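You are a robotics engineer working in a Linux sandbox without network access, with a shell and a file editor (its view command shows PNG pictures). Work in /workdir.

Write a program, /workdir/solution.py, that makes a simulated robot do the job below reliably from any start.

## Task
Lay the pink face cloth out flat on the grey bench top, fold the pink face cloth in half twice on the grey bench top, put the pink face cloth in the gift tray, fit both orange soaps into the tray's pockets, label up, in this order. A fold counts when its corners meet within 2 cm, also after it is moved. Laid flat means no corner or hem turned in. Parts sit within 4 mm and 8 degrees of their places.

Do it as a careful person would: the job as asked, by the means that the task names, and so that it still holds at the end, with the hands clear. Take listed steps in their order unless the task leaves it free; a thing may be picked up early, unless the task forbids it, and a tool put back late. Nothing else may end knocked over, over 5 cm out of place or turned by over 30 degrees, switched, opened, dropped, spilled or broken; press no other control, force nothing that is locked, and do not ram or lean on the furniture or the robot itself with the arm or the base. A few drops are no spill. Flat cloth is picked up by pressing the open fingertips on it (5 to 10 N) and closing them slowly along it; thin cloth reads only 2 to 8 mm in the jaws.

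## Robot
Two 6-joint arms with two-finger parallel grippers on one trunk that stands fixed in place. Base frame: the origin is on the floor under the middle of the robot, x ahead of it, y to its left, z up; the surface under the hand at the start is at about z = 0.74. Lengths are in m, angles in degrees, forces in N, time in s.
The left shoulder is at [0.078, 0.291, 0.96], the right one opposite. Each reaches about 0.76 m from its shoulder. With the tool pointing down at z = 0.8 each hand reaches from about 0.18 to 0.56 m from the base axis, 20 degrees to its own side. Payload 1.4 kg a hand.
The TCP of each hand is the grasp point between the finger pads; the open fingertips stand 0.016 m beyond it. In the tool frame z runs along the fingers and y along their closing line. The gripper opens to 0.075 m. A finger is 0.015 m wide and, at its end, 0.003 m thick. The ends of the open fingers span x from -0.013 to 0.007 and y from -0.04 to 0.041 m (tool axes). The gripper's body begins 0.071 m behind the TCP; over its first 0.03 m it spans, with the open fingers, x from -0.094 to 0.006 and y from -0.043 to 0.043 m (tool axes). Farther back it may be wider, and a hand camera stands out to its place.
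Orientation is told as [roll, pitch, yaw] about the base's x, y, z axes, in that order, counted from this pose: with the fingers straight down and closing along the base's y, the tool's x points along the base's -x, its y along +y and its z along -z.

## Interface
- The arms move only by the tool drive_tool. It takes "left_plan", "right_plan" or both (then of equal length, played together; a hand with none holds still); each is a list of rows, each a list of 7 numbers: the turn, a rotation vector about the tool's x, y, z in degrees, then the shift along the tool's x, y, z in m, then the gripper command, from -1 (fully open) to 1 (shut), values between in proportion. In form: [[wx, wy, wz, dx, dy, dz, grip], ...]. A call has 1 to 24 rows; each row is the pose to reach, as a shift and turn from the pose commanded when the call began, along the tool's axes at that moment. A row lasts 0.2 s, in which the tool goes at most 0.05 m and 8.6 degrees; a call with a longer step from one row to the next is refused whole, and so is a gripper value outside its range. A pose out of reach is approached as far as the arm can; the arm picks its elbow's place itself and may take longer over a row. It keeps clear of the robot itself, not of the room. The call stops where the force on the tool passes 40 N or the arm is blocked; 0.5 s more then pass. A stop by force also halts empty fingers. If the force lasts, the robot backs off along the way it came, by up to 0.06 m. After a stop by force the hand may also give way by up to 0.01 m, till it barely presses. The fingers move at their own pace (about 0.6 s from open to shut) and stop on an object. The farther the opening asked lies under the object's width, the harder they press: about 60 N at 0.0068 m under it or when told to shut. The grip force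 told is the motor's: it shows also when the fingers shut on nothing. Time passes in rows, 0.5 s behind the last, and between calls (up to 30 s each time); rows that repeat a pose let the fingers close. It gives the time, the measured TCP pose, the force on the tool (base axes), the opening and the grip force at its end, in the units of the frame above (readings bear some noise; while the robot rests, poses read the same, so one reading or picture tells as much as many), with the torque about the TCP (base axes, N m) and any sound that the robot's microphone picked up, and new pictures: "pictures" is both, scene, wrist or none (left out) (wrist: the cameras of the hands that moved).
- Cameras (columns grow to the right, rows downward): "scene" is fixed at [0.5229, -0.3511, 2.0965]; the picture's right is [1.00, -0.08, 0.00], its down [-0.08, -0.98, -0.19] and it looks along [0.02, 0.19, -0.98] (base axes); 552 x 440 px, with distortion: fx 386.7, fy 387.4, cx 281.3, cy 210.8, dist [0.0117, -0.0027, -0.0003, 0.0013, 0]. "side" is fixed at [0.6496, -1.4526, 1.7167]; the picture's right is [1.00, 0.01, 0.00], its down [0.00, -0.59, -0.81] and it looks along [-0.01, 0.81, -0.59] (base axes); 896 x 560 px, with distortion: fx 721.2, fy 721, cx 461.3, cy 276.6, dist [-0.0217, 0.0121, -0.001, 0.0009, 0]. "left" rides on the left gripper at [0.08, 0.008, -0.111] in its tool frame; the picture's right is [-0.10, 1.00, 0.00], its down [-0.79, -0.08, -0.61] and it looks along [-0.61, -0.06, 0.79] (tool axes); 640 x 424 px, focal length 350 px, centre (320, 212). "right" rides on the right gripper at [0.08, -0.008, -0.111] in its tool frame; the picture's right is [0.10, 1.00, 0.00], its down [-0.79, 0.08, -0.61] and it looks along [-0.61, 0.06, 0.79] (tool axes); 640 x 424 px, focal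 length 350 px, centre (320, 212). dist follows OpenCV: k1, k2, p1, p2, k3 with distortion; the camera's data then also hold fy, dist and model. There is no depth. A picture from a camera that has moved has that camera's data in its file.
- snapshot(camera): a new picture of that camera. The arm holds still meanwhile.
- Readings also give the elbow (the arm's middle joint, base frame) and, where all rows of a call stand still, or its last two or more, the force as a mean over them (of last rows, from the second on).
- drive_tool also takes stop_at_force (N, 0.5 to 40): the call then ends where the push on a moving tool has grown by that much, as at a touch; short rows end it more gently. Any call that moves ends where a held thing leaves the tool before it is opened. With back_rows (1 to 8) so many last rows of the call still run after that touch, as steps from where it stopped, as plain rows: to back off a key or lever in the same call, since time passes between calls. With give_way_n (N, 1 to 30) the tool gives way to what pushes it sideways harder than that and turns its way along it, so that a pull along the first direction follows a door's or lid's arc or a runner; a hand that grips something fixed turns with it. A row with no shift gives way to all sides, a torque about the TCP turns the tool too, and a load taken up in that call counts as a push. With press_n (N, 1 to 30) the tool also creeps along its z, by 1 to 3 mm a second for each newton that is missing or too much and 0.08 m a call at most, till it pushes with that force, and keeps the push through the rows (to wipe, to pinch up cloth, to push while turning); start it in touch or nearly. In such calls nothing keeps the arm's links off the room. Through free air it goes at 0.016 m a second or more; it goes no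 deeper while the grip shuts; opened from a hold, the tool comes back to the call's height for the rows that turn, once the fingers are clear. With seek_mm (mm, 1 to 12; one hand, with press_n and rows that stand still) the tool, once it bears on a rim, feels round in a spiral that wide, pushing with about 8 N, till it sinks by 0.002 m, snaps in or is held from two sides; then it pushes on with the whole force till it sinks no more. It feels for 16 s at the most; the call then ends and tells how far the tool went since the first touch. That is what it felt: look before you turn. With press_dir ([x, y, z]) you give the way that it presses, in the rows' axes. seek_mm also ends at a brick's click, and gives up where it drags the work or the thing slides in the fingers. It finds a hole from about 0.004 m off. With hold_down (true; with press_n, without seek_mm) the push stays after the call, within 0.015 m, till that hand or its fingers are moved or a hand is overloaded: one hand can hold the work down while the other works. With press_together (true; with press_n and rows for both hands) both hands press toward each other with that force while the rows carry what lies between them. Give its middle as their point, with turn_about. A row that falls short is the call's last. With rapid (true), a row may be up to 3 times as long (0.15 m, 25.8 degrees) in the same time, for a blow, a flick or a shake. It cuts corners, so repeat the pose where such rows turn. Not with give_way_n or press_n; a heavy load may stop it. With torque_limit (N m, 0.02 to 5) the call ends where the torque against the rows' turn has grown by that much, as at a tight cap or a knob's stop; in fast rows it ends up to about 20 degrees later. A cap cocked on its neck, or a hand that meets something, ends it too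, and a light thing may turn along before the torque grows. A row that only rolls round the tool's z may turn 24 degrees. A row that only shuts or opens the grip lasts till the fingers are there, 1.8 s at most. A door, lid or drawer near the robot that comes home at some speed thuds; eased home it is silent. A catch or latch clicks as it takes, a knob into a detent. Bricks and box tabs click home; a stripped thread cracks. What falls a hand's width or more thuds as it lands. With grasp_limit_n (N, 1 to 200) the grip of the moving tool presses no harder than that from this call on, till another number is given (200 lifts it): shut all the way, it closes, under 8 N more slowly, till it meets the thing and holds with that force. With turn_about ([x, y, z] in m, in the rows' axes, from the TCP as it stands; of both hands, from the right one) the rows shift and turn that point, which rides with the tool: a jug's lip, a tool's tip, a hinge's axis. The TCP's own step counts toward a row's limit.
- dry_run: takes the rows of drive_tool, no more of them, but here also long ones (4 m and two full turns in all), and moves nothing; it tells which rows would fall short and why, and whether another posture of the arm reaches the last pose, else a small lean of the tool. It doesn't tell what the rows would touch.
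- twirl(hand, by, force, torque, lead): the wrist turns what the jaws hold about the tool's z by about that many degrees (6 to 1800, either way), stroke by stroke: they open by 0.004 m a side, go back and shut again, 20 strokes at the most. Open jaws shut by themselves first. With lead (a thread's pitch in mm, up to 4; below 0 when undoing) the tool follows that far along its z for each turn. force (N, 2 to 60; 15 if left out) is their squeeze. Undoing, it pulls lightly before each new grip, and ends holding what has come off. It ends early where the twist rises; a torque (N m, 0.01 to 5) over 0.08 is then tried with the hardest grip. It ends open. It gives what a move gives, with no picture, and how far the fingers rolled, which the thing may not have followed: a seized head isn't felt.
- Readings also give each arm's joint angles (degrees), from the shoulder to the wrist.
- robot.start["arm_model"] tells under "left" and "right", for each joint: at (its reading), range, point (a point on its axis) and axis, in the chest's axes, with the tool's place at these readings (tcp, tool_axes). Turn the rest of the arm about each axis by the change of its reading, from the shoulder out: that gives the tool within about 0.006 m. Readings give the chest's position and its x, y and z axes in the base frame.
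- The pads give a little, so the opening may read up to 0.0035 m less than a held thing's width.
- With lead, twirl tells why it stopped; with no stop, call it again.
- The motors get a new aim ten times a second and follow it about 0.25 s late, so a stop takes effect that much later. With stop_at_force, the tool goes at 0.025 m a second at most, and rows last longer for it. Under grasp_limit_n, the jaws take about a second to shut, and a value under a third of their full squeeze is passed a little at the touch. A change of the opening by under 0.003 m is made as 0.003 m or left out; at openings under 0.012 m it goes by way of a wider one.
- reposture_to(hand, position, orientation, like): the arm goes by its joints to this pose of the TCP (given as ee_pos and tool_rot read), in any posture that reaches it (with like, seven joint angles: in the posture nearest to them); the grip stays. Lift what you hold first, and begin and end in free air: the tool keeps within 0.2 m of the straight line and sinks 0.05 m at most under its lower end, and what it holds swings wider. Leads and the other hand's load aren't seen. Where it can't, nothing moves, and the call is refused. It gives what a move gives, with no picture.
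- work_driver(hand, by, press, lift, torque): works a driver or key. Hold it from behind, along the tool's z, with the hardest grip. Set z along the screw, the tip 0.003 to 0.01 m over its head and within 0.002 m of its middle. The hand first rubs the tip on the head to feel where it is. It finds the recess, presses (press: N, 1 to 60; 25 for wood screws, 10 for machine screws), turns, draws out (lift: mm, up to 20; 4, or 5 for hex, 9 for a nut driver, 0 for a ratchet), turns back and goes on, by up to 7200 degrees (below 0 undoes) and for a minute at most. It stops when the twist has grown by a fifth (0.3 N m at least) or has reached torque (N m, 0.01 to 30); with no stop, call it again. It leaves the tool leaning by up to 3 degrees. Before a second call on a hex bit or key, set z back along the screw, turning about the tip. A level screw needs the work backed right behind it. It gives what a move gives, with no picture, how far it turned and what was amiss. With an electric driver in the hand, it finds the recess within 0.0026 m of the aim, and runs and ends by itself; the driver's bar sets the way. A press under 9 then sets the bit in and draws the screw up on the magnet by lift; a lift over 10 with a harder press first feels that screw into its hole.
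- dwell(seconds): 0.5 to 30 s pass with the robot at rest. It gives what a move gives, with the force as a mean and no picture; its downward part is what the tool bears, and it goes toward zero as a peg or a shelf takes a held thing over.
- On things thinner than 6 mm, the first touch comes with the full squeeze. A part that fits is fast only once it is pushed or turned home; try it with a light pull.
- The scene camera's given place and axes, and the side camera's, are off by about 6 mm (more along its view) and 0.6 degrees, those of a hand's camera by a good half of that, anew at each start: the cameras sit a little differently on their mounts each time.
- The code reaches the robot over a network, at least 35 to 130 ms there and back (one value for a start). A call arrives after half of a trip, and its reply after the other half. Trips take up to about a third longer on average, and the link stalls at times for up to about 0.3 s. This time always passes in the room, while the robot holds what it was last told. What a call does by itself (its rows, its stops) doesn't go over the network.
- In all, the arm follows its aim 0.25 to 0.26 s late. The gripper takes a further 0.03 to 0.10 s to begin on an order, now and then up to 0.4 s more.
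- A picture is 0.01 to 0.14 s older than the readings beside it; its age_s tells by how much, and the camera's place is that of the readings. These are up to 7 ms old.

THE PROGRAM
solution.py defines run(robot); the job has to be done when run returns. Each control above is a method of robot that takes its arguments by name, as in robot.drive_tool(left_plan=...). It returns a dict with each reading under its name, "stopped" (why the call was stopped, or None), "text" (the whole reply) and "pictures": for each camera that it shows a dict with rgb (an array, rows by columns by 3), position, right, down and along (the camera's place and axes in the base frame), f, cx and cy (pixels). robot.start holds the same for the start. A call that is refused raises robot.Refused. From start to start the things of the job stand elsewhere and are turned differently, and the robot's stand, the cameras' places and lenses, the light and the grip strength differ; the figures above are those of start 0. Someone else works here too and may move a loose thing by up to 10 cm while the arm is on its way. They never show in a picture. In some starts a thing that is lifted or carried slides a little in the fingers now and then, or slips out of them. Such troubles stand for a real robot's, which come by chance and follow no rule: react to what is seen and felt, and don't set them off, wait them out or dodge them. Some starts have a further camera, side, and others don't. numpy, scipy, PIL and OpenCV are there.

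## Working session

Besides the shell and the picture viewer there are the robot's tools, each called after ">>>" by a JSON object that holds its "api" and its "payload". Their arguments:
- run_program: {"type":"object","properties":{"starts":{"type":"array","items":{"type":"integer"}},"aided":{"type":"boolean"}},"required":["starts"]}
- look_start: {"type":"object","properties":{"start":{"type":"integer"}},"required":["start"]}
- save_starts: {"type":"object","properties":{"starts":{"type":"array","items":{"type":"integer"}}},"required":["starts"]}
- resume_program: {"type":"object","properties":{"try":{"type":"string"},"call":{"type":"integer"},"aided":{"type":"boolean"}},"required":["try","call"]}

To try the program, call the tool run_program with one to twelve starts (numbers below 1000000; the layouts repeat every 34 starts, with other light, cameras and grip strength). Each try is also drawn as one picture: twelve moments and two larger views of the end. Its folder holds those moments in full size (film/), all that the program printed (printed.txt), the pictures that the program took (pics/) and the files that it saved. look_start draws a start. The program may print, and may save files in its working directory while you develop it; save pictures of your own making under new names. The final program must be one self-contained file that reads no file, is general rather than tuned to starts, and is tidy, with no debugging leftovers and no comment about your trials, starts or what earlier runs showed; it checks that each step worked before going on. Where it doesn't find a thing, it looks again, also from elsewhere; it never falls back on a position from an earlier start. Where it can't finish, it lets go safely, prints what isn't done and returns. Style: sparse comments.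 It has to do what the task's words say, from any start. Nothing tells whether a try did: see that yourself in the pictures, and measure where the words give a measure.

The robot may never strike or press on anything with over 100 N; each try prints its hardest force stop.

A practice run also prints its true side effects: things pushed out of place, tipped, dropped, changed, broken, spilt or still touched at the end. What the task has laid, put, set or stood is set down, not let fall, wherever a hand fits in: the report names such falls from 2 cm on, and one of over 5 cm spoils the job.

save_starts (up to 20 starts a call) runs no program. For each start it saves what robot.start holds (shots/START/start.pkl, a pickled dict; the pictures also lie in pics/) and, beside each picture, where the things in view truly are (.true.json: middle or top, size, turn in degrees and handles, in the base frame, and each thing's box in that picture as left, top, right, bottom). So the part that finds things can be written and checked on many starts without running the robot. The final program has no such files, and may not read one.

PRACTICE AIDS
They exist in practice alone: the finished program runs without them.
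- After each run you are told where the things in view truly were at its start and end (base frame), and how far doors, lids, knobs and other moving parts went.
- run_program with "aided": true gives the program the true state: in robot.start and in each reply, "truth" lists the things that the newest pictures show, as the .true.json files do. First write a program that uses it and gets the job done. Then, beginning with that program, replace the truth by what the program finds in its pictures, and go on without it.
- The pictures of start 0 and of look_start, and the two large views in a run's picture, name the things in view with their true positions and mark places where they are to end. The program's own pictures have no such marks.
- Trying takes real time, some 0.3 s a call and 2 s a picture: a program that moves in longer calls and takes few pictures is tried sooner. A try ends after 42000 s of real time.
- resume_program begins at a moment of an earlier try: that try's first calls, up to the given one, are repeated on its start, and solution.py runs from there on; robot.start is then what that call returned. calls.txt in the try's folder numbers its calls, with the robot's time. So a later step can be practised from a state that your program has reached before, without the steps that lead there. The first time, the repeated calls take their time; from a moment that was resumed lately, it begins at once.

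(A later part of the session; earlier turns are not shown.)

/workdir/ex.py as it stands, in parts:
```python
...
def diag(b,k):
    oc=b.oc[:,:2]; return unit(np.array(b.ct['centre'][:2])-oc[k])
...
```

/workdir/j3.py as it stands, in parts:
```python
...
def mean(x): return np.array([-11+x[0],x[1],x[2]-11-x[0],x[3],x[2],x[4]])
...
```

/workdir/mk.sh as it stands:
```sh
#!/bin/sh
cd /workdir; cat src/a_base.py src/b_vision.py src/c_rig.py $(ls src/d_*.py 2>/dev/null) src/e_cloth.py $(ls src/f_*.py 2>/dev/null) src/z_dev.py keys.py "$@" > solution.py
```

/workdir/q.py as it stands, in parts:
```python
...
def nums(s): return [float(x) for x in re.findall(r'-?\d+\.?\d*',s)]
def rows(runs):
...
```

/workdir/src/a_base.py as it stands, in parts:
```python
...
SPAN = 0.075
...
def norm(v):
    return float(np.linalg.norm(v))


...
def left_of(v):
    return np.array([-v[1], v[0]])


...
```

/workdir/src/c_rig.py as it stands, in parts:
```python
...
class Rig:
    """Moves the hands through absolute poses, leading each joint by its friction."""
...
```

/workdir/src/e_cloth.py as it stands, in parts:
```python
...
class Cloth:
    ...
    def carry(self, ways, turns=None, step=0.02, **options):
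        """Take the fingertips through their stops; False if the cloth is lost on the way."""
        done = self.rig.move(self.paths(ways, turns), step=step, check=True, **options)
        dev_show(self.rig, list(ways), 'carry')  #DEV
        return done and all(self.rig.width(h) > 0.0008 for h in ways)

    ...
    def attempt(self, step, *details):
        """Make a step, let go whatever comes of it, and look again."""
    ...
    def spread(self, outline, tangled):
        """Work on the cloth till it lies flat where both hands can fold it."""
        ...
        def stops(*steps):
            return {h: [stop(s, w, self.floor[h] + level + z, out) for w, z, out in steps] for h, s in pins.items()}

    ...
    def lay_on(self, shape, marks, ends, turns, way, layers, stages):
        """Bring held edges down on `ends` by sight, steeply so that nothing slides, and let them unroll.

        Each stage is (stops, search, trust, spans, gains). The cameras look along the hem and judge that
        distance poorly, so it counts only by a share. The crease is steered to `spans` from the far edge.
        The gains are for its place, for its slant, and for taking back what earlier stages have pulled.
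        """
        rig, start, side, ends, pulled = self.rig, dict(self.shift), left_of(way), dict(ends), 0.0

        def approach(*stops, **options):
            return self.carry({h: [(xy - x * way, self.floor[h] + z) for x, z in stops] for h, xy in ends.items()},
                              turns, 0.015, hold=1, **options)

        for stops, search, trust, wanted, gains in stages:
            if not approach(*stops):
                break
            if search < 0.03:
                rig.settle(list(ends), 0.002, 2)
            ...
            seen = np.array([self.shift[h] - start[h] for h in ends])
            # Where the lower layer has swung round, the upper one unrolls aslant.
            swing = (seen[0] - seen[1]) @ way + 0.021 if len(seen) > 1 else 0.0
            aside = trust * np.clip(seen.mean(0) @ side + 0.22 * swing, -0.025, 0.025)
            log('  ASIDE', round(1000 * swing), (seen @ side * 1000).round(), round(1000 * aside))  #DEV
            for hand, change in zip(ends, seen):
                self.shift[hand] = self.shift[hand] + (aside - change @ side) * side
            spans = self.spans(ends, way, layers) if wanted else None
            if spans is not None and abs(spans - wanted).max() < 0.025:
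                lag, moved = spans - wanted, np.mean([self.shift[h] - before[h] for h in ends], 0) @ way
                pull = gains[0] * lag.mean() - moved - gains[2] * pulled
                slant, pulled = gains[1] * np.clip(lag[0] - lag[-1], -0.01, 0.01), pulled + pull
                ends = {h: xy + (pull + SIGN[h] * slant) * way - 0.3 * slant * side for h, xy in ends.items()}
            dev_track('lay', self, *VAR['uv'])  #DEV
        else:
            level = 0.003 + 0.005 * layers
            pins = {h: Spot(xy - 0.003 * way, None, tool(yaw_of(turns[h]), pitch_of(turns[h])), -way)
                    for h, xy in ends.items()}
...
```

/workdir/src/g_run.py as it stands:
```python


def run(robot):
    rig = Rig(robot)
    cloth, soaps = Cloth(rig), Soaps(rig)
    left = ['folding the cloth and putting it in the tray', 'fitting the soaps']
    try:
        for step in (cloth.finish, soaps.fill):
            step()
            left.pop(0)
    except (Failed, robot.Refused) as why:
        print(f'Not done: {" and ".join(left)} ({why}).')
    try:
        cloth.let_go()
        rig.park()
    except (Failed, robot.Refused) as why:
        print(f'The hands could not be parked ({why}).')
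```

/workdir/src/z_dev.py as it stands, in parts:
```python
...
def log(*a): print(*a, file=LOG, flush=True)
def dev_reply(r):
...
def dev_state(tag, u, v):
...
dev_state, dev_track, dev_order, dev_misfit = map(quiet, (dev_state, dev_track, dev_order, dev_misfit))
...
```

```bash
cd /workdir; cat > t4.py <<'E'
import re,glob,sys,numpy as np
from q import nums
def load(pats):
  out=[]
  for pat in pats:
   for f in sorted(glob.glob(f'runs/{pat}_start*/log.txt')):
    t=open(f).read().replace('np.float64','')
    for p in t.split('FOLD1\n')[1:]:
        p,*rest=p.split('FOLD2\n'); L=p.split('\n')
        tr=[nums(l) for l in L if l.startswith('TR lay')]
        st=[l for l in L if l.startswith('ST fold1') and 'B-A' in l]; pre=[l for l in L if l.startswith('ST prepat1') and 'B-A' in l] or st
        sp=[nums(l) for l in L if l.startswith('  SPAN') and 'None' not in l]
        if len(tr)!=5 or not st or len(sp)!=4: continue
        g=lambda l: nums(l.split('B-A')[1].replace('C-D',''))
        s,pr=g(st[0]),g(pre[0])
        b=[nums(l) for l in L if l.startswith('BITE')]; pin=[l for l in L if l.startswith('  pinch')]
        ga=[nums(l) for l in L if l.startswith('  gauge')][-2:]; lv=[nums(l) for l in L if l.startswith('  LEVEL')]
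        car=[l for l in L if l.startswith('  carry')]
        f2=[l for r in rest for l in r.split('\n') if l.startswith('ST fold2') and 'max=' in l]
        c=dict(name=f.split('/')[1].replace('_start','_'),tr=np.array(tr),s=s,pr=pr,sp=np.array(sp)[:,:2],b=b,pin=pin,ga=ga,lv=lv,car=car,L=L,
               f2=nums(f2[0].split('fold2')[1])[:7] if f2 else None, aside=np.array([nums(l) for l in L if l.startswith('  ASIDE')]))
        out.append(c)
  return out
if __name__=='__main__':
  R=load(sys.argv[1:])
  for c in sorted(R,key=lambda c:c['s'][2]):
    t=c['tr'][-1]; s=c['s']; pr=c['pr']; tip,C,D=t[0:3],t[3:6],t[6:9]
    ff=nums(c['pin'][0].split('ff=')[1])[0]
    print(c['name'].ljust(9),f"CD {s[2]:4.0f} pre {pr[2]:4.0f} f2 {c['f2'][5]-c['f2'][3] if c['f2'] else 0:4.0f} dD {pr[10]-D[0]:4.0f} tip-D {tip[0]-D[0]:4.0f} C-tip {C[0]-tip[0]:4.0f} {C[2]-tip[2]:3.0f} z {tip[2]:.0f} zC {pr[6]:.0f} bite {c['b'][0][0]:.0f} w {c['b'][0][2]*1000:.1f} ff {ff:.0f} span {c['sp'][-1]} lev {c['ga'][0][2]} BA {s[0]:.0f} dA {pr[8]-t[17]:.0f}")
E
python3 t4.py 079 080 081 082
```

```text
082_1030  CD   -9 pre  -11 f2    2 dD    6 tip-D  -52 C-tip  -12   8 z 40 zC 8 bite 37 w 4.6 ff 12 span [121.8 129.2] lev 2.7 BA 7 dA -5
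079_852   CD   -8 pre   -8 f2   -7 dD    0 tip-D  -48 C-tip   -8   7 z 41 zC 9 bite 32 w 4.0 ff 50 span [119.3 128.4] lev 2.9 BA 0 dA 0
079_863   CD   -5 pre   -5 f2    1 dD   -2 tip-D  -52 C-tip   -7   3 z 39 zC 9 bite 31 w 3.8 ff 54 span [124.3 130.5] lev 2.0 BA -1 dA 2
079_866   CD   -4 pre   -4 f2   10 dD   -1 tip-D  -71 C-tip   -3   5 z 36 zC 10 bite 36 w 4.1 ff 54 span [119.5 128.8] lev 2.9 BA -2 dA -1
081_940   CD   -4 pre  -13 f2    3 dD   -6 tip-D  -60 C-tip   -7   5 z 42 zC 9 bite 38 w 3.7 ff 58 span [121.7 129.3] lev 2.5 BA 0 dA -5
079_858   CD   -1 pre   -1 f2    7 dD   -4 tip-D  -72 C-tip   -1   4 z 38 zC 9 bite 36 w 4.1 ff 57 span [121.6 127.2] lev 3.1 BA -3 dA 2
080_879   CD   -1 pre   -7 f2   -1 dD   -1 tip-D  -60 C-tip   -2   5 z 35 zC 12 bite 33 w 4.3 ff 52 span [126.6 127.1] lev 3.2 BA -2 dA -2
080_900   CD   -1 pre   -5 f2   -3 dD  -11 tip-D  -54 C-tip   -4   3 z 38 zC 19 bite 34 w 4.0 ff 54 span [128.3 129.3] lev 3.1 BA -3 dA 3
081_918   CD    0 pre   -2 f2   -6 dD   -7 tip-D  -53 C-tip   -2   4 z 37 zC 17 bite 37 w 3.7 ff 60 span [130.3 131.2] lev 2.5 BA -6 dA 4
082_1028  CD    0 pre   -3 f2   -9 dD   -4 tip-D  -61 C-tip    0   7 z 39 zC 13 bite 36 w 3.8 ff 57 span [128.2 129.8] lev 2.9 BA 3 dA -3
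079_861   CD    2 pre    2 f2    0 dD    4 tip-D  -52 C-tip   -6   3 z 40 zC 18 bite 38 w 5.1 ff 14 span [126.9 129.2] lev 2.2 BA 5 dA 8
080_892   CD    2 pre    2 f2   -1 dD   -3 tip-D  -53 C-tip   -2   7 z 38 zC 17 bite 39 w 5.5 ff 9 span [127.6 127.3] lev 2.3 BA -1 dA 7
081_923   CD    2 pre    0 f2   -2 dD   -6 tip-D  -63 C-tip    6   7 z 35 zC 17 bite 37 w 3.9 ff 56 span [130.3 131.5] lev 3.3 BA 2 dA 3
082_1036  CD    2 pre   -2 f2    1 dD  -10 tip-D  -61 C-tip   -2   8 z 37 zC 15 bite 38 w 3.7 ff 54 span [129.2 128.7] lev 3.0 BA -6 dA 4
080_888   CD    3 pre   -8 f2   -1 dD    2 tip-D  -57 C-tip   -5   3 z 39 zC 9 bite 35 w 4.0 ff 53 span [124.9 133.9] lev 2.7 BA 13 dA -6
079_856   CD    4 pre    4 f2    0 dD   -5 tip-D  -55 C-tip    3   8 z 36 zC 17 bite 35 w 4.8 ff 18 span [132.2 130.7] lev -0.4 BA 0 dA 10
080_890   CD    4 pre    5 f2    0 dD   12 tip-D  -59 C-tip   -5   9 z 37 zC 17 bite 38 w 5.3 ff 11 span [127.9 129.7] lev 2.2 BA 0 dA 6
082_1031  CD    4 pre    3 f2    2 dD    3 tip-D  -55 C-tip   -7   4 z 40 zC 17 bite 38 w 4.0 ff 53 span [125.4 126.4] lev 2.3 BA -2 dA -1
082_1034  CD    4 pre    3 f2    1 dD   -6 tip-D  -44 C-tip  -11   6 z 41 zC 14 bite 36 w 3.8 ff 58 span [129.1 127.6] lev 2.7 BA -8 dA 1
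079_851   CD    5 pre    5 f2    0 dD    7 tip-D  -51 C-tip    0   4 z 40 zC 14 bite 37 w 3.8 ff 54 span [124.  129.4] lev 2.5 BA 4 dA -2
079_854   CD    5 pre    5 f2    9 dD    3 tip-D  -56 C-tip   -6   3 z 41 zC 15 bite 37 w 6.1 ff 17 span [124.5 135.8] lev 2.9 BA 8 dA -3
079_870   CD    5 pre    5 f2    4 dD   -5 tip-D  -41 C-tip   -6   2 z 41 zC 18 bite 34 w 5.0 ff 15 span [126.4 128.8] lev 2.7 BA -2 dA 2
082_1022  CD    5 pre   -2 f2    4 dD    2 tip-D  -51 C-tip  -11   4 z 42 zC 11 bite 36 w 3.8 ff 50 span [123.2 127.2] lev 1.9 BA -4 dA -7
082_1026  CD    5 pre    4 f2    6 dD   -2 tip-D  -56 C-tip   -4  10 z 37 zC 18 bite 39 w 4.0 ff 58 span [130.  128.1] lev 1.9 BA -3 dA -1
079_860   CD    6 pre    6 f2    5 dD    3 tip-D  -47 C-tip  -10   4 z 38 zC 16 bite 32 w 3.8 ff 51 span [124.  131.5] lev 2.2 BA 5 dA -2
079_873   CD    6 pre    6 f2    1 dD   -3 tip-D  -47 C-tip    1   9 z 39 zC 19 bite 37 w 4.4 ff 17 span [129.4 127.9] lev 2.6 BA 5 dA 5
080_877   CD    6 pre    4 f2   -1 dD    0 tip-D  -49 C-tip   -9  11 z 38 zC 17 bite 34 w 4.5 ff 15 span [124.2 128.8] lev 2.8 BA 0 dA -2
080_886   CD    6 pre    3 f2    7 dD   -3 tip-D  -48 C-tip   -7   3 z 42 zC 14 bite 31 w 3.8 ff 50 span [123.2 128.8] lev 2.3 BA 1 dA -5
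081_925   CD    6 pre    5 f2    2 dD   -1 tip-D  -53 C-tip   -9   3 z 41 zC 17 bite 37 w 3.8 ff 51 span [126.5 129. ] lev 3.1 BA -2 dA -5
082_1047  CD    6 pre    3 f2    0 dD   -8 tip-D  -46 C-tip  -10   5 z 40 zC 17 bite 36 w 3.9 ff 60 span [129.6 129.2] lev 2.8 BA 1 dA 1
082_1043  CD    7 pre    5 f2    1 dD   -5 tip-D  -51 C-tip    0   4 z 39 zC 19 bite 40 w 5.3 ff 12 span [126.9 122. ] lev 2.4 BA 5 dA 8
081_933   CD    8 pre    8 f2    3 dD   12 tip-D  -78 C-tip    0  12 z 35 zC 12 bite 35 w 4.7 ff 14 span [120.2 129. ] lev 3.1 BA -1 dA 4
079_864   CD    9 pre    9 f2    7 dD   32 tip-D  -51 C-tip   -9   1 z 41 zC 10 bite 33 w 3.6 ff 58 span [120.9 127.8] lev 2.5 BA -2 dA -5
082_1040  CD    9 pre    7 f2    5 dD    4 tip-D  -48 C-tip   -2   6 z 40 zC 13 bite 38 w 4.5 ff 17 span [125.6 126.8] lev 2.2 BA -3 dA 6
080_894   CD   10 pre    8 f2    2 dD   -6 tip-D  -42 C-tip  -13   6 z 40 zC 16 bite 39 w 6.3 ff 15 span [126.4 134.6] lev 2.6 BA -2 dA 2
080_897   CD   10 pre   -8 f2    8 dD    6 tip-D  -52 C-tip   -7   4 z 38 zC 9 bite 35 w 4.2 ff 54 span [124.2 128.8] lev 1.8 BA 4 dA -2
080_895   CD   11 pre   11 f2    5 dD    3 tip-D  -48 C-tip   -2   4 z 40 zC 17 bite 38 w 4.9 ff 14 span [122.4 125.6] lev 2.6 BA -1 dA 9
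081_927   CD   11 pre  -11 f2   12 dD    5 tip-D  -48 C-tip  -10  13 z 40 zC 28 bite 35 w 4.8 ff 12 span [118.7 137.8] lev 2.1 BA 15 dA -1
081_935   CD   12 pre   12 f2    7 dD   33 tip-D  -46 C-tip  -12   8 z 39 zC 11 bite 35 w 3.6 ff 56 span [121.7 128.6] lev 2.8 BA 0 dA -5
081_939   CD   13 pre   13 f2    5 dD   21 tip-D  -67 C-tip    1   9 z 41 zC 12 bite 37 w 7.2 ff 19 span [122.  133.9] lev 2.1 BA 5 dA 3
081_942   CD   14 pre   14 f2   15 dD   18 tip-D  -60 C-tip    4  14 z 40 zC 11 bite 35 w 4.0 ff 58 span [122.5 126.8] lev 2.3 BA -4 dA -8
080_898   CD   15 pre   15 f2   16 dD   31 tip-D  -58 C-tip  -11  10 z 40 zC 10 bite 37 w 4.8 ff 16 span [119.9 125.8] lev 3.1 BA -1 dA -8
081_930   CD   15 pre   11 f2    7 dD    8 tip-D  -39 C-tip   -7  12 z 37 zC 9 bite 39 w 4.8 ff 16 span [127.4 128.8] lev 1.8 BA 6 dA -3
081_921   CD   16 pre   15 f2   14 dD   23 tip-D  -52 C-tip   -7   5 z 40 zC 12 bite 38 w 4.8 ff 15 span [121. 129.] lev 2.9 BA 5 dA -3
081_937   CD   16 pre   16 f2    6 dD   14 tip-D  -37 C-tip   -1   7 z 39 zC 10 bite 34 w 3.9 ff 54 span [126.9 131. ] lev 2.4 BA -2 dA 0
082_1033  CD   21 pre   20 f2   20 dD   23 tip-D  -64 C-tip   -5   4 z 40 zC 12 bite 37 w 5.1 ff 13 span [118.  132.7] lev 2.7 BA 4 dA -2
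082_1024  CD   23 pre   23 f2   21 dD   23 tip-D  -53 C-tip   -6   4 z 43 zC 9 bite 36 w 4.9 ff 11 span [118.2 131.1] lev 2.2 BA 6 dA -7
```

```bash
cd /workdir; cat > t5.py <<'E'
from t4 import *
R=load(sys.argv[1:])
for c in sorted(R,key=lambda c:c['sp'][-1,0]):
    T=c['tr']; s=c['s']
    print(c['name'].ljust(9),'L',*[f'{x:5.1f}' for x in c['sp'][:,0]],'tip',*[f'{x:4.0f}' for x in T[1:,0]-T[1:,6]],'z',*[f'{x:2.0f}' for x in T[1:,2]],f"b{c['b'][0][0]:.0f}",f"dD{c['pr'][10]-T[-1,6]:3.0f} CD{s[2]:3.0f} f2{c['f2'][5]-c['f2'][3] if c['f2'] else 0:3.0f}",'| R',*[f'{x:5.1f}' for x in c['sp'][:,1]],f"BA{s[0]:3.0f}")
E
python3 t5.py 079 080 081 082
```

```text
082_1033  L 128.9 122.5 116.9 118.0 tip  -79  -80  -60  -64 z 66 66 44 40 b37 dD 23 CD 21 f2 20 | R 143.4 140.2 133.8 132.7 BA  4
082_1024  L 131.6 130.6 118.4 118.2 tip  -78  -75  -51  -53 z 73 73 43 43 b36 dD 23 CD 23 f2 21 | R 144.6 139.9 126.4 131.1 BA  6
081_927   L 133.5 123.1 120.2 118.7 tip  -69  -66  -42  -48 z 68 68 45 40 b35 dD  5 CD 11 f2 12 | R 146.2 140.9 141.0 137.8 BA 15
079_852   L 125.6 129.7 119.4 119.3 tip  -66  -66  -43  -48 z 72 71 46 41 b32 dD  0 CD -8 f2 -7 | R 141.0 138.6 128.1 128.4 BA  0
079_866   L 125.3 122.7 120.0 119.5 tip  -84  -88  -68  -71 z 67 66 42 36 b36 dD -1 CD -4 f2 10 | R 135.8 143.8 131.1 128.8 BA -2
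080_898   L 129.1 128.7 119.4 119.9 tip  -79  -79  -58  -58 z 69 69 43 40 b37 dD 31 CD 15 f2 16 | R 135.6 137.4 128.5 125.8 BA -1
081_933   L 132.0 123.0 120.6 120.2 tip  -98  -97  -79  -78 z 62 64 39 35 b35 dD 12 CD  8 f2  3 | R 135.4 132.8 129.0 129.0 BA -1
079_864   L 126.5 127.5 120.6 120.9 tip  -73  -73  -47  -51 z 68 68 45 41 b33 dD 32 CD  9 f2  7 | R 138.8 140.9 129.7 127.8 BA -2
081_921   L 132.3 131.6 121.1 121.0 tip  -82  -79  -50  -52 z 70 70 46 40 b38 dD 23 CD 16 f2 14 | R 143.6 137.8 129.7 129.0 BA  5
079_858   L 125.7 123.1 120.2 121.6 tip  -85  -85  -71  -72 z 66 69 42 38 b36 dD -4 CD -1 f2  7 | R 132.3 139.4 130.4 127.2 BA -3
081_935   L 133.4 129.5 122.2 121.7 tip  -76  -71  -42  -46 z 67 68 44 39 b35 dD 33 CD 12 f2  7 | R 143.4 139.0 129.5 128.6 BA  0
081_940   L 124.4 126.8 122.1 121.7 tip  -76  -78  -58  -60 z 72 72 46 42 b38 dD -6 CD -4 f2  3 | R 142.0 139.5 130.1 129.3 BA  0
082_1030  L 132.2 130.2 122.5 121.8 tip  -79  -77  -51  -52 z 69 69 44 40 b37 dD  6 CD -9 f2  2 | R 140.5 137.2 130.4 129.2 BA  7
081_939   L 125.4 127.8 121.7 122.0 tip  -85  -86  -65  -67 z 65 69 45 41 b37 dD 21 CD 13 f2  5 | R 140.2 137.5 132.0 133.9 BA  5
080_895   L 132.0 132.8 122.4 122.4 tip  -86  -83  -53  -48 z 67 68 44 40 b38 dD  3 CD 11 f2  5 | R 136.0 137.6 124.8 125.6 BA -1
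081_942   L 126.5 128.9 122.1 122.5 tip  -81  -85  -60  -60 z 70 68 44 40 b35 dD 18 CD 14 f2 15 | R 139.4 138.2 126.8 126.8 BA -4
080_886   L 123.2 127.2 124.0 123.2 tip  -66  -70  -48  -48 z 70 72 45 42 b31 dD -3 CD  6 f2  7 | R 140.8 137.2 128.8 128.8 BA  1
082_1022  L 125.5 126.3 124.0 123.2 tip  -69  -72  -51  -51 z 69 71 47 42 b36 dD  2 CD  5 f2  4 | R 135.2 135.2 127.2 127.2 BA -4
079_851   L 132.4 130.3 125.0 124.0 tip  -79  -78  -53  -51 z 70 68 43 40 b37 dD  7 CD  5 f2  0 | R 144.3 140.5 132.7 129.4 BA  4
079_860   L 130.9 126.5 122.9 124.0 tip  -78  -75  -47  -47 z 67 67 44 38 b32 dD  3 CD  6 f2  5 | R 144.1 140.7 133.2 131.5 BA  5
080_877   L 129.7 130.1 123.7 124.2 tip  -82  -81  -52  -49 z 66 67 43 38 b34 dD  0 CD  6 f2 -1 | R 140.9 139.9 129.1 128.8 BA  0
080_897   L 128.0 130.5 123.3 124.2 tip  -81  -79  -51  -52 z 65 65 44 38 b35 dD  6 CD 10 f2  8 | R 144.8 140.0 133.6 128.8 BA  4
079_863   L 128.8 127.2 124.2 124.3 tip  -82  -81  -53  -52 z 64 63 45 39 b31 dD -2 CD -5 f2  1 | R 142.5 140.1 130.5 130.5 BA -1
079_854   L 135.0 127.7 123.5 124.5 tip  -85  -79  -55  -56 z 69 70 44 41 b37 dD  3 CD  5 f2  9 | R 146.6 142.4 135.1 135.8 BA  8
080_888   L 130.9 125.9 125.1 124.9 tip  -82  -79  -54  -57 z 67 68 45 39 b35 dD  2 CD  3 f2 -1 | R 146.5 143.9 136.2 133.9 BA 13
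082_1031  L 127.6 133.7 125.7 125.4 tip  -80  -83  -62  -55 z 70 70 44 40 b38 dD  3 CD  4 f2  2 | R 132.5 133.7 126.0 126.4 BA -2
082_1040  L 132.7 133.5 127.9 125.6 tip  -81  -80  -54  -48 z 68 68 44 40 b38 dD  4 CD  9 f2  5 | R 134.0 135.6 128.3 126.8 BA -3
079_870   L 132.8 132.0 128.8 126.4 tip  -82  -80  -48  -41 z 67 66 45 41 b34 dD -5 CD  5 f2  4 | R 140.0 135.2 128.8 128.8 BA -2
080_894   L 133.3 130.9 131.2 126.4 tip  -84  -78  -51  -42 z 68 68 43 40 b39 dD -6 CD 10 f2  2 | R 144.0 140.0 125.7 134.6 BA -2
081_925   L 129.3 130.3 124.9 126.5 tip  -81  -81  -57  -53 z 70 70 43 41 b37 dD -1 CD  6 f2  2 | R 138.4 136.0 129.6 129.0 BA -2
080_879   L 125.9 126.4 125.6 126.6 tip  -88  -86  -63  -60 z 65 65 40 35 b33 dD -1 CD -1 f2 -1 | R 139.7 142.4 127.8 127.1 BA -2
079_861   L 130.8 132.3 127.4 126.9 tip  -85  -85  -56  -52 z 67 67 44 40 b38 dD  4 CD  2 f2  0 | R 132.5 133.6 127.5 129.2 BA  5
081_937   L 140.7 134.3 126.3 126.9 tip  -83  -71  -39  -37 z 67 68 44 39 b34 dD 14 CD 16 f2  6 | R 146.5 143.4 136.1 131.0 BA -2
082_1043  L 133.0 132.9 130.2 126.9 tip  -86  -83  -56  -51 z 67 67 43 39 b40 dD -5 CD  7 f2  1 | R 130.8 136.1 117.2 122.0 BA  5
081_930   L 145.0 135.4 127.7 127.4 tip  -89  -73  -42  -39 z 64 65 41 37 b39 dD  8 CD 15 f2  7 | R 147.2 136.8 128.0 128.8 BA  6
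080_892   L 128.3 132.1 127.4 127.6 tip  -84  -85  -65  -53 z 65 66 41 38 b39 dD -3 CD  2 f2 -1 | R 130.0 136.3 126.0 127.3 BA -1
080_890   L 132.4 132.5 127.5 127.9 tip  -99  -95  -65  -59 z 61 62 41 37 b38 dD 12 CD  4 f2  0 | R 139.2 137.2 132.2 129.7 BA  0
082_1028  L 123.4 129.7 127.3 128.2 tip  -83  -85  -66  -61 z 66 70 42 39 b36 dD -4 CD  0 f2 -9 | R 132.9 135.3 128.9 129.8 BA  3
080_900   L 126.7 128.2 127.4 128.3 tip  -85  -84  -56  -54 z 65 65 42 38 b34 dD-11 CD -1 f2 -3 | R 137.9 141.6 129.7 129.3 BA -3
082_1034  L 128.7 131.4 130.2 129.1 tip  -74  -75  -52  -44 z 71 72 44 41 b36 dD -6 CD  4 f2  1 | R 138.6 135.5 128.3 127.6 BA -8
082_1036  L 127.4 127.6 128.0 129.2 tip  -90  -90  -66  -61 z 63 63 42 37 b38 dD-10 CD  2 f2  1 | R 135.9 137.2 128.1 128.7 BA -6
079_873   L 129.4 133.1 130.6 129.4 tip  -84  -83  -56  -47 z 67 68 43 39 b37 dD -3 CD  6 f2  1 | R 132.4 135.9 125.4 127.9 BA  5
082_1047  L 128.8 131.2 130.4 129.6 tip  -77  -76  -53  -46 z 66 66 45 40 b36 dD -8 CD  6 f2  0 | R 139.2 136.0 130.4 129.2 BA  1
082_1026  L 132.4 134.1 130.4 130.0 tip  -97  -93  -64  -56 z 64 64 40 37 b39 dD -2 CD  5 f2  6 | R 141.1 135.8 128.4 128.1 BA -3
081_918   L 132.0 132.8 131.1 130.3 tip  -88  -86  -58  -53 z 65 65 41 37 b37 dD -7 CD  0 f2 -6 | R 139.2 135.2 129.6 131.2 BA -6
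081_923   L 131.1 130.6 128.1 130.3 tip -100  -95  -70  -63 z 65 65 40 35 b37 dD -6 CD  2 f2 -2 | R 141.9 140.3 131.5 131.5 BA  2
079_856   L 130.4 130.9 130.8 132.2 tip  -99  -93  -63  -55 z 62 62 43 36 b35 dD -5 CD  4 f2  0 | R 141.8 137.9 130.5 130.7 BA  0
```

```bash
cd /workdir; cat > t6.py <<'E'
from t4 import *
import ast
R=load(sys.argv[1:]); rows=[]
for c in R:
    r,s=c['name'].split('_'); t=open(f'runs/{r}_start{s}/log.txt').read()
    look=[l for l in t.split('FOLD1\n')[-2].split('\n') if l.startswith('LOOK')][-1]
    oc=np.array(ast.literal_eval(look.split('oc=')[1]))[:,:2]; d=oc-oc.mean(0)
    k=int(np.argmax(-d[:,0]+d[:,1])); kr=int(np.argmax(-d[:,0]-d[:,1]))
    size=[np.linalg.norm(oc[i]-oc[(i+1)%4]) for i in range(4)]
    rows.append((k,kr,c['sp'][-1,0],c['sp'][-1,1],c['s'][0],c['s'][2],c['pr'][10]-c['tr'][-1,6],c['pr'][6],c['s'][1],c['s'][3],1000*np.mean(size),int(s)%34))
X=np.array(rows)
for key in sorted({(a,b) for a,b,*_ in rows}):
    m=(X[:,0]==key[0])&(X[:,1]==key[1]); print(key,m.sum(),X[m,2:-1].mean(0).round(1),X[m,2:-1].std(0).round(1)); print('    ',np.sort(X[m,2]).round().astype(int).tolist())
E
python3 t6.py 074 075 079 080 081 082
```

```text
(1, 2) 68 [125.4 129.1   1.5   4.6   3.5  14.6 -12.3 -13.6 263.4] [3.7 2.8 4.9 6.4 9.8 3.8 4.2 3.7 1.1]
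     [118, 118, 119, 119, 120, 120, 120, 120, 120, 121, 121, 122, 122, 122, 122, 122, 122, 122, 123, 123, 124, 124, 124, 124, 124, 124, 124, 124, 125, 125, 125, 125, 125, 126, 126, 126, 126, 126, 126, 126, 126, 126, 127, 127, 127, 127, 127, 128, 128, 128, 128, 128, 128, 128, 129, 129, 129, 129, 130, 130, 130, 130, 130, 130, 131, 132, 132, 132]
(2, 1) 1 [126.9 131.   -2.   16.   14.   10.  -18.  -20.  264.8] [0. 0. 0. 0. 0. 0. 0. 0. 0.]
     [127]
(3, 2) 2 [122.2 130.4   0.5  13.5  19.5  11.5 -11.  -14.  263.5] [0.2 3.6 4.5 0.5 1.5 0.5 5.  2.  1.6]
     [122, 122]
```

```bash
cd /workdir; cat > t7.py <<'E'
from t4 import *
np.set_printoptions(suppress=True,precision=2,linewidth=170)
R=load(sys.argv[1:]); print(len(R))
def feats(c,k):
    t=c['tr'][k]; Lt,C,D,Ls,Rt,B,A,Rs=t[0:3],t[3:6],t[6:9],t[9:11],t[11:14],t[14:17],t[17:20],t[20:22]
    return dict(CDu=C[0]-D[0],CDv=C[1]-D[1],Cz=C[2],BAu=B[0]-A[0],BAv=B[1]-A[1],Bz=B[2],tipD=Lt[0]-D[0],tipz=Lt[2],tipDv=Lt[1]-D[1],hem=C[1]-B[1],swing=D[0]-A[0],biteL=c['b'][0][0],biteR=c['b'][1][0],wL=c['b'][0][2]*1000,sideL=c['b'][0][1],sideR=c['b'][1][1],
      hands=Lt[1]-Rt[1],dhand=Lt[0]-Rt[0])
def step(F,y,n=4):
    names=list(F[0]); X=np.array([[f[k] for k in names] for f in F]); X=X-X.mean(0); y=y-y.mean(); used=[]
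    print('  sd',y.std().round(2),{k:round(float(np.corrcoef(X[:,i],y)[0,1]),2) for i,k in enumerate(names) if abs(np.corrcoef(X[:,i],y)[0,1])>0.25})
    for _ in range(n):
        def loo(cols):
            A=X[:,cols]; H=A@np.linalg.pinv(A); return np.sqrt(np.mean(((y-H@y)/(1-np.diag(H)-1/len(y)))**2))
        j=min((i for i in range(len(names)) if i not in used),key=lambda i:loo(used+[i])); used.append(j)
        print('   loo',loo(used).round(2),{names[i]:round(float(b),2) for i,b in zip(used,np.linalg.lstsq(X[:,used],y,rcond=None)[0])})
if __name__=='__main__':
  for k in (1,2,3,4):
    print('stage',k+1,'left'); step([feats(c,k) for c in R],np.array([c['sp'][k-1,0] for c in R]))
  print('right 4'); step([feats(c,3) for c in R],np.array([c['sp'][2,1] for c in R]))
E
python3 t7.py 074 075 079 080 081 082
```

```text
71
stage 2 left
  sd 3.73 {'CDu': -0.44, 'tipD': -0.34, 'biteL': 0.32}
   loo 3.45 {'CDu': -0.26}
   loo 3.38 {'CDu': -0.29, 'Cz': 0.28}
   loo 3.38 {'CDu': -0.28, 'Cz': 0.24, 'biteR': -0.26}
   loo 3.37 {'CDu': -0.31, 'Cz': 0.23, 'biteR': -0.33, 'dhand': 0.04}
stage 3 left
  sd 3.38 {'BAu': 0.34, 'biteL': 0.46, 'biteR': -0.27, 'sideR': 0.31, 'hands': -0.36, 'dhand': -0.46}
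   loo 3.07 {'biteL': 0.72}
   loo 2.94 {'biteL': 0.7, 'BAu': 0.2}
   loo 2.81 {'biteL': 0.75, 'BAu': 0.25, 'hem': 0.2}
   loo 2.79 {'biteL': 0.65, 'BAu': 0.26, 'hem': 0.2, 'sideR': 0.3}
stage 4 left
  sd 3.98 {'CDv': 0.48, 'BAv': 0.26, 'Bz': -0.29, 'tipz': -0.36, 'tipDv': 0.53, 'biteL': 0.3, 'biteR': -0.29, 'sideL': 0.44, 'sideR': 0.31, 'hands': -0.3, 'dhand': -0.43}
   loo 3.5 {'tipDv': 0.34}
   loo 2.91 {'tipDv': 0.44, 'hands': -0.23}
   loo 2.85 {'tipDv': 0.4, 'hands': -0.21, 'dhand': -0.06}
   loo 2.8 {'tipDv': 0.45, 'hands': -0.19, 'dhand': -0.1, 'tipD': 0.13}
stage 5 left
  sd 3.64 {'CDu': 0.48, 'Bz': -0.29, 'tipD': 0.26, 'tipz': -0.43, 'tipDv': 0.32, 'hem': 0.29, 'biteR': -0.29, 'sideL': 0.51, 'sideR': 0.25}
   loo 3.25 {'sideL': 0.6}
   loo 2.87 {'sideL': 0.55, 'CDu': 0.22}
   loo 2.78 {'sideL': 0.51, 'CDu': 0.22, 'Bz': -0.13}
   loo 2.73 {'sideL': 0.32, 'CDu': 0.24, 'Bz': -0.1, 'tipz': -0.52}
right 4
  sd 3.73 {'CDv': -0.29, 'Bz': 0.32, 'biteL': -0.3, 'sideR': -0.38, 'hands': 0.5, 'dhand': 0.31}
   loo 3.35 {'hands': 0.22}
   loo 3.16 {'hands': 0.26, 'tipDv': -0.2}
   loo 3.08 {'hands': 0.27, 'tipDv': -0.22, 'BAu': 0.14}
   loo 3.09 {'hands': 0.25, 'tipDv': -0.14, 'BAu': 0.14, 'CDv': -0.14}
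```

```bash
cd /workdir; cat > j4.py <<'E'
import numpy as np,sys
from q import rows
from scipy.optimize import minimize
np.set_printoptions(suppress=True,precision=1,linewidth=150)
S=[c for c in rows(['079','080','081','082']) if 'stow' in c and c['stowm']<30 and c['fold2m']<30]
F=np.array([c['fold2'] for c in S]); D=np.array([c['stow']-c['fold2'] for c in S])
# components: BA along, CD along, mid along, BA across, DC across, mid across
def comp(F): 
    Ba,Bx,Ca,Cx,Da,Dx=F.T
    return np.c_[Ba,Ca-Da,(Ca+Da-Ba)/2,Bx,Dx-Cx,(Cx+Dx-Bx)/2]
def back(K):
    Ba,cd,ma,Bx,dc,mx=K.T
    return np.c_[Ba,Bx,ma+Ba/2+cd/2,mx+Bx/2-dc/2,ma+Ba/2-cd/2,mx+Bx/2+dc/2]
K,KD=comp(F),comp(D); print(len(S)); print('f2',K.mean(0),K.std(0)); print('d ',KD.mean(0),KD.std(0)); print('fin',(K+KD).mean(0),(K+KD).std(0))
print(np.round(np.corrcoef(np.c_[K,KD].T)*10).astype(int))
rng=np.random.default_rng(0); N=40000; Z=np.c_[K,KD]; mu=Z.mean(0); E=rng.multivariate_normal(np.zeros(12),np.cov(Z.T),N)
def mx(P):
    P=np.concatenate([np.zeros((len(P),1,2)),P.reshape(-1,3,2)],1)
    return np.max([np.linalg.norm(P[:,i]-P[:,j],axis=1) for i in range(4) for j in range(i)],0)
def p(sc,m=mu):
    X=m+E*sc; a,b=mx(back(X[:,:6])),mx(back(X[:,:6]+X[:,6:])); return np.mean(np.maximum(a,b)<20.4),np.mean(a<20.4),np.mean(b<20.4)
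print('base',np.round(p(1),2)*100)
for i,n in enumerate(['BAal','CDal','midal','BAx','DCx','midx']*2):
    sc=np.ones(12); sc[i]=0.5; print('f2' if i<6 else 'd ',n,np.round(p(sc),3)*100)
def f(x):
    m=mu.copy(); m[0]+=x[0]; m[1]-=x[0]; m[2:6]+=x[1:]; X=m+E; g=np.maximum(mx(back(X[:,:6])),mx(back(X[:,:6]+X[:,6:]))); return -np.mean(1/(1+np.exp((g-20.4)/0.5)))
r=minimize(f,np.zeros(5)+.5,method='Powell',options=dict(xtol=0.05,ftol=1e-3)); print(r.x,-r.fun*100,-f(np.zeros(5))*100)
m=mu.copy(); m[10]=0; m[11]=0; m[4]=0; m[5]=0; print('no stow bias',np.round(p(1,m),3)*100)
E
python3 j4.py
```

```text
44
f2 [-12.3  -9.6   0.1  -0.4   4.2   3.4] [2.5 4.3 2.8 5.  6.2 4.6]
d  [ 0.7 -0.7 -0.8  0.3 -6.3 -4.8] [3.5 2.4 3.  2.9 2.6 2.7]
fin [-11.6 -10.3  -0.7  -0.1  -2.1  -1.4] [4.  5.3 3.7 6.2 7.1 5.2]
[[10 -5  3 -7  0 -1 -1 -1  1 -2  0 -1]
 [-5 10 -4  3  5  1  1  2 -2  4  3  0]
 [ 3 -4 10 -1 -2 -6 -2 -4 -2 -3 -2 -1]
 [-7  3 -1 10 -4  2  0  0  0  2 -2  2]
 [ 0  5 -2 -4 10  1  2 -1 -2  1  1 -1]
 [-1  1 -6  2  1 10  3 -1  3  0 -1 -1]
 [-1  1 -2  0  2  3 10 -2  2  1  1 -1]
 [-1  2 -4  0 -1 -1 -2 10 -4  0  4  1]
 [ 1 -2 -2  0 -2  3  2 -4 10  1 -3 -2]
 [-2  4 -3  2  1  0  1  0  1 10 -1  4]
 [ 0  3 -2 -2  1 -1  1  4 -3 -1 10  0]
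 [-1  0 -1  2 -1 -1 -1  1 -2  4  0 10]]
base [74. 90. 78.]
f2 BAal [75.5 90.5 79.5]
f2 CDal [78.  92.2 81.8]
f2 midal [76.4 91.9 80.1]
f2 BAx [78.2 92.5 81.3]
f2 DCx [80.2 93.7 82.6]
f2 midx [80.2 93.9 82.1]
d  BAal [76.4 89.9 80.4]
d  CDal [75.  89.9 79.3]
d  midal [76.2 89.9 80.3]
d  BAx [75.3 89.9 79.5]
d  DCx [75.5 89.9 79.7]
d  midx [75.5 89.9 79.7]
[ 0.1  0.1 -1.4  0.4 -0.5] 74.08764836734098 73.59860260838829
no stow bias [78.5 91.5 80.4]
```

```bash
cd /workdir; cp src/e_cloth.py v/e_cloth_082.py; python3 - <<'E'
s=open('src/e_cloth.py').read()
s=s.replace("""        def approach(*stops, **options):
            return self.carry({h: [(xy - x * way, self.floor[h] + z) for x, z in stops] for h, xy in ends.items()},
                              turns, 0.015, hold=1, **options)
""","""        def approach(*stops, **options):
            return self.carry({h: [(xy - x * way + late * side * np.interp(z, *VAR.get('ramp', ((0, 1), (0, 0)))), self.floor[h] + z) for x, z in stops]
                               for h, xy in ends.items()}, turns, 0.015, hold=1, **options)
""")
s=s.replace("""        rig, start, side, ends, pulled = self.rig, dict(self.shift), left_of(way), dict(ends), 0.0
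""","""        rig, start, side, ends, pulled = self.rig, dict(self.shift), left_of(way), dict(ends), 0.0
        late = 0.017 * (layers == 1)
""")
s=s.replace("""            if spans is not None and abs(spans - wanted).max() < 0.025:
""","""            if layers == 1 and wanted and 'ramp' in VAR: wanted = np.array(wanted) + np.interp(stops[-1][1], *VAR['ramp']) * np.array([0.004, -0.002])  #DEV
            if spans is not None and abs(spans - wanted).max() < 0.025:
""")
open('src/e_cloth.py','w').write(s)
E
cat src/x38.py; cat > src/x51.py <<'E'
def run(robot):
    dev_reply(robot.start); VAR['cap']=260; VAR['ramp']=((0.012,0.03,1),(0,1,1))
    try:
        rig=Rig(robot); c=Cloth(rig); o=c.spread(c.look(),False)
        VAR['cap']=1000
        o=c.attempt(c.first_fold,o); dev_state('fold1',*VAR['uv'])
    except Exception: log('  | EXC',traceback.format_exc()[-600:])
    log('END',NOW[0])
E
python3 -c "
import numpy as np
print([round(float(np.interp(z,(0.012,0.03,1),(0,1,1))),2) for z in (0.012,0.026,0.04,0.068)])"
```

```text
real_run=run
def run(robot):
    dev_reply(robot.start); VAR['cap']=CAP
    Soaps.fill=lambda self:None
    put=Cloth.put_in
    def put_in(self, outline):
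        if not outline.is_folded(0.5,0.5): return outline
        VAR['cap']=CAP+80; put(self, outline); raise TimeoutError
    Cloth.put_in=put_in
    try: real_run(robot)
    except TimeoutError: pass
    except Exception: log('  | EXC',traceback.format_exc()[-600:])
    log('END',NOW[0],dev_misfit())
CAP=240
[0.0, 0.78, 1.0, 1.0]
```

```bash
cd /workdir; cat > src/x51.py <<'E'
def run(robot):
    dev_reply(robot.start); VAR['cap']=200
    k=int(abs(robot.start['pictures']['scene']['position'][0])*1e4)%2; log('VARIANT',k)
    VAR['ramp']=[((0.012,0.03,1),(0,1,1)),((0.026,0.04,1),(0,1,1))][k]
    try:
        rig=Rig(robot); c=Cloth(rig); o=c.spread(c.look(),False)
        VAR['cap']=1000
        o=c.attempt(c.first_fold,o); dev_state('fold1',*VAR['uv'])
    except Exception: log('  | EXC',traceback.format_exc()[-600:])
    log('END',NOW[0])
E
./mk.sh src/g_run.py src/x51.py; W=0.0104 SEQ="[0,1,2,3,4,4,6]" timeout 550 python3 fake.py 4 | tail -3; grep EXC -A12 log.txt; tail -3 log.txt | cut -c1-200
```

```text
4 139.00000000000009
LOOK t=139/3 area=0.53 angles=[95, 89, 94, 92] open=0.48 top=0.793 oc=[[0.624, 0.242, 0.742], [0.502, 0.247, 0.746], [0.527, 0.112, 0.743], [0.686, 0.118, 0.743]]
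ST fold1 B[-159, -7] C[-184, 128] D[-62, 124] max=225 z [3, 3, 6, 2] A [686, 123] top 53 t=139
END 139.00000000000009
```

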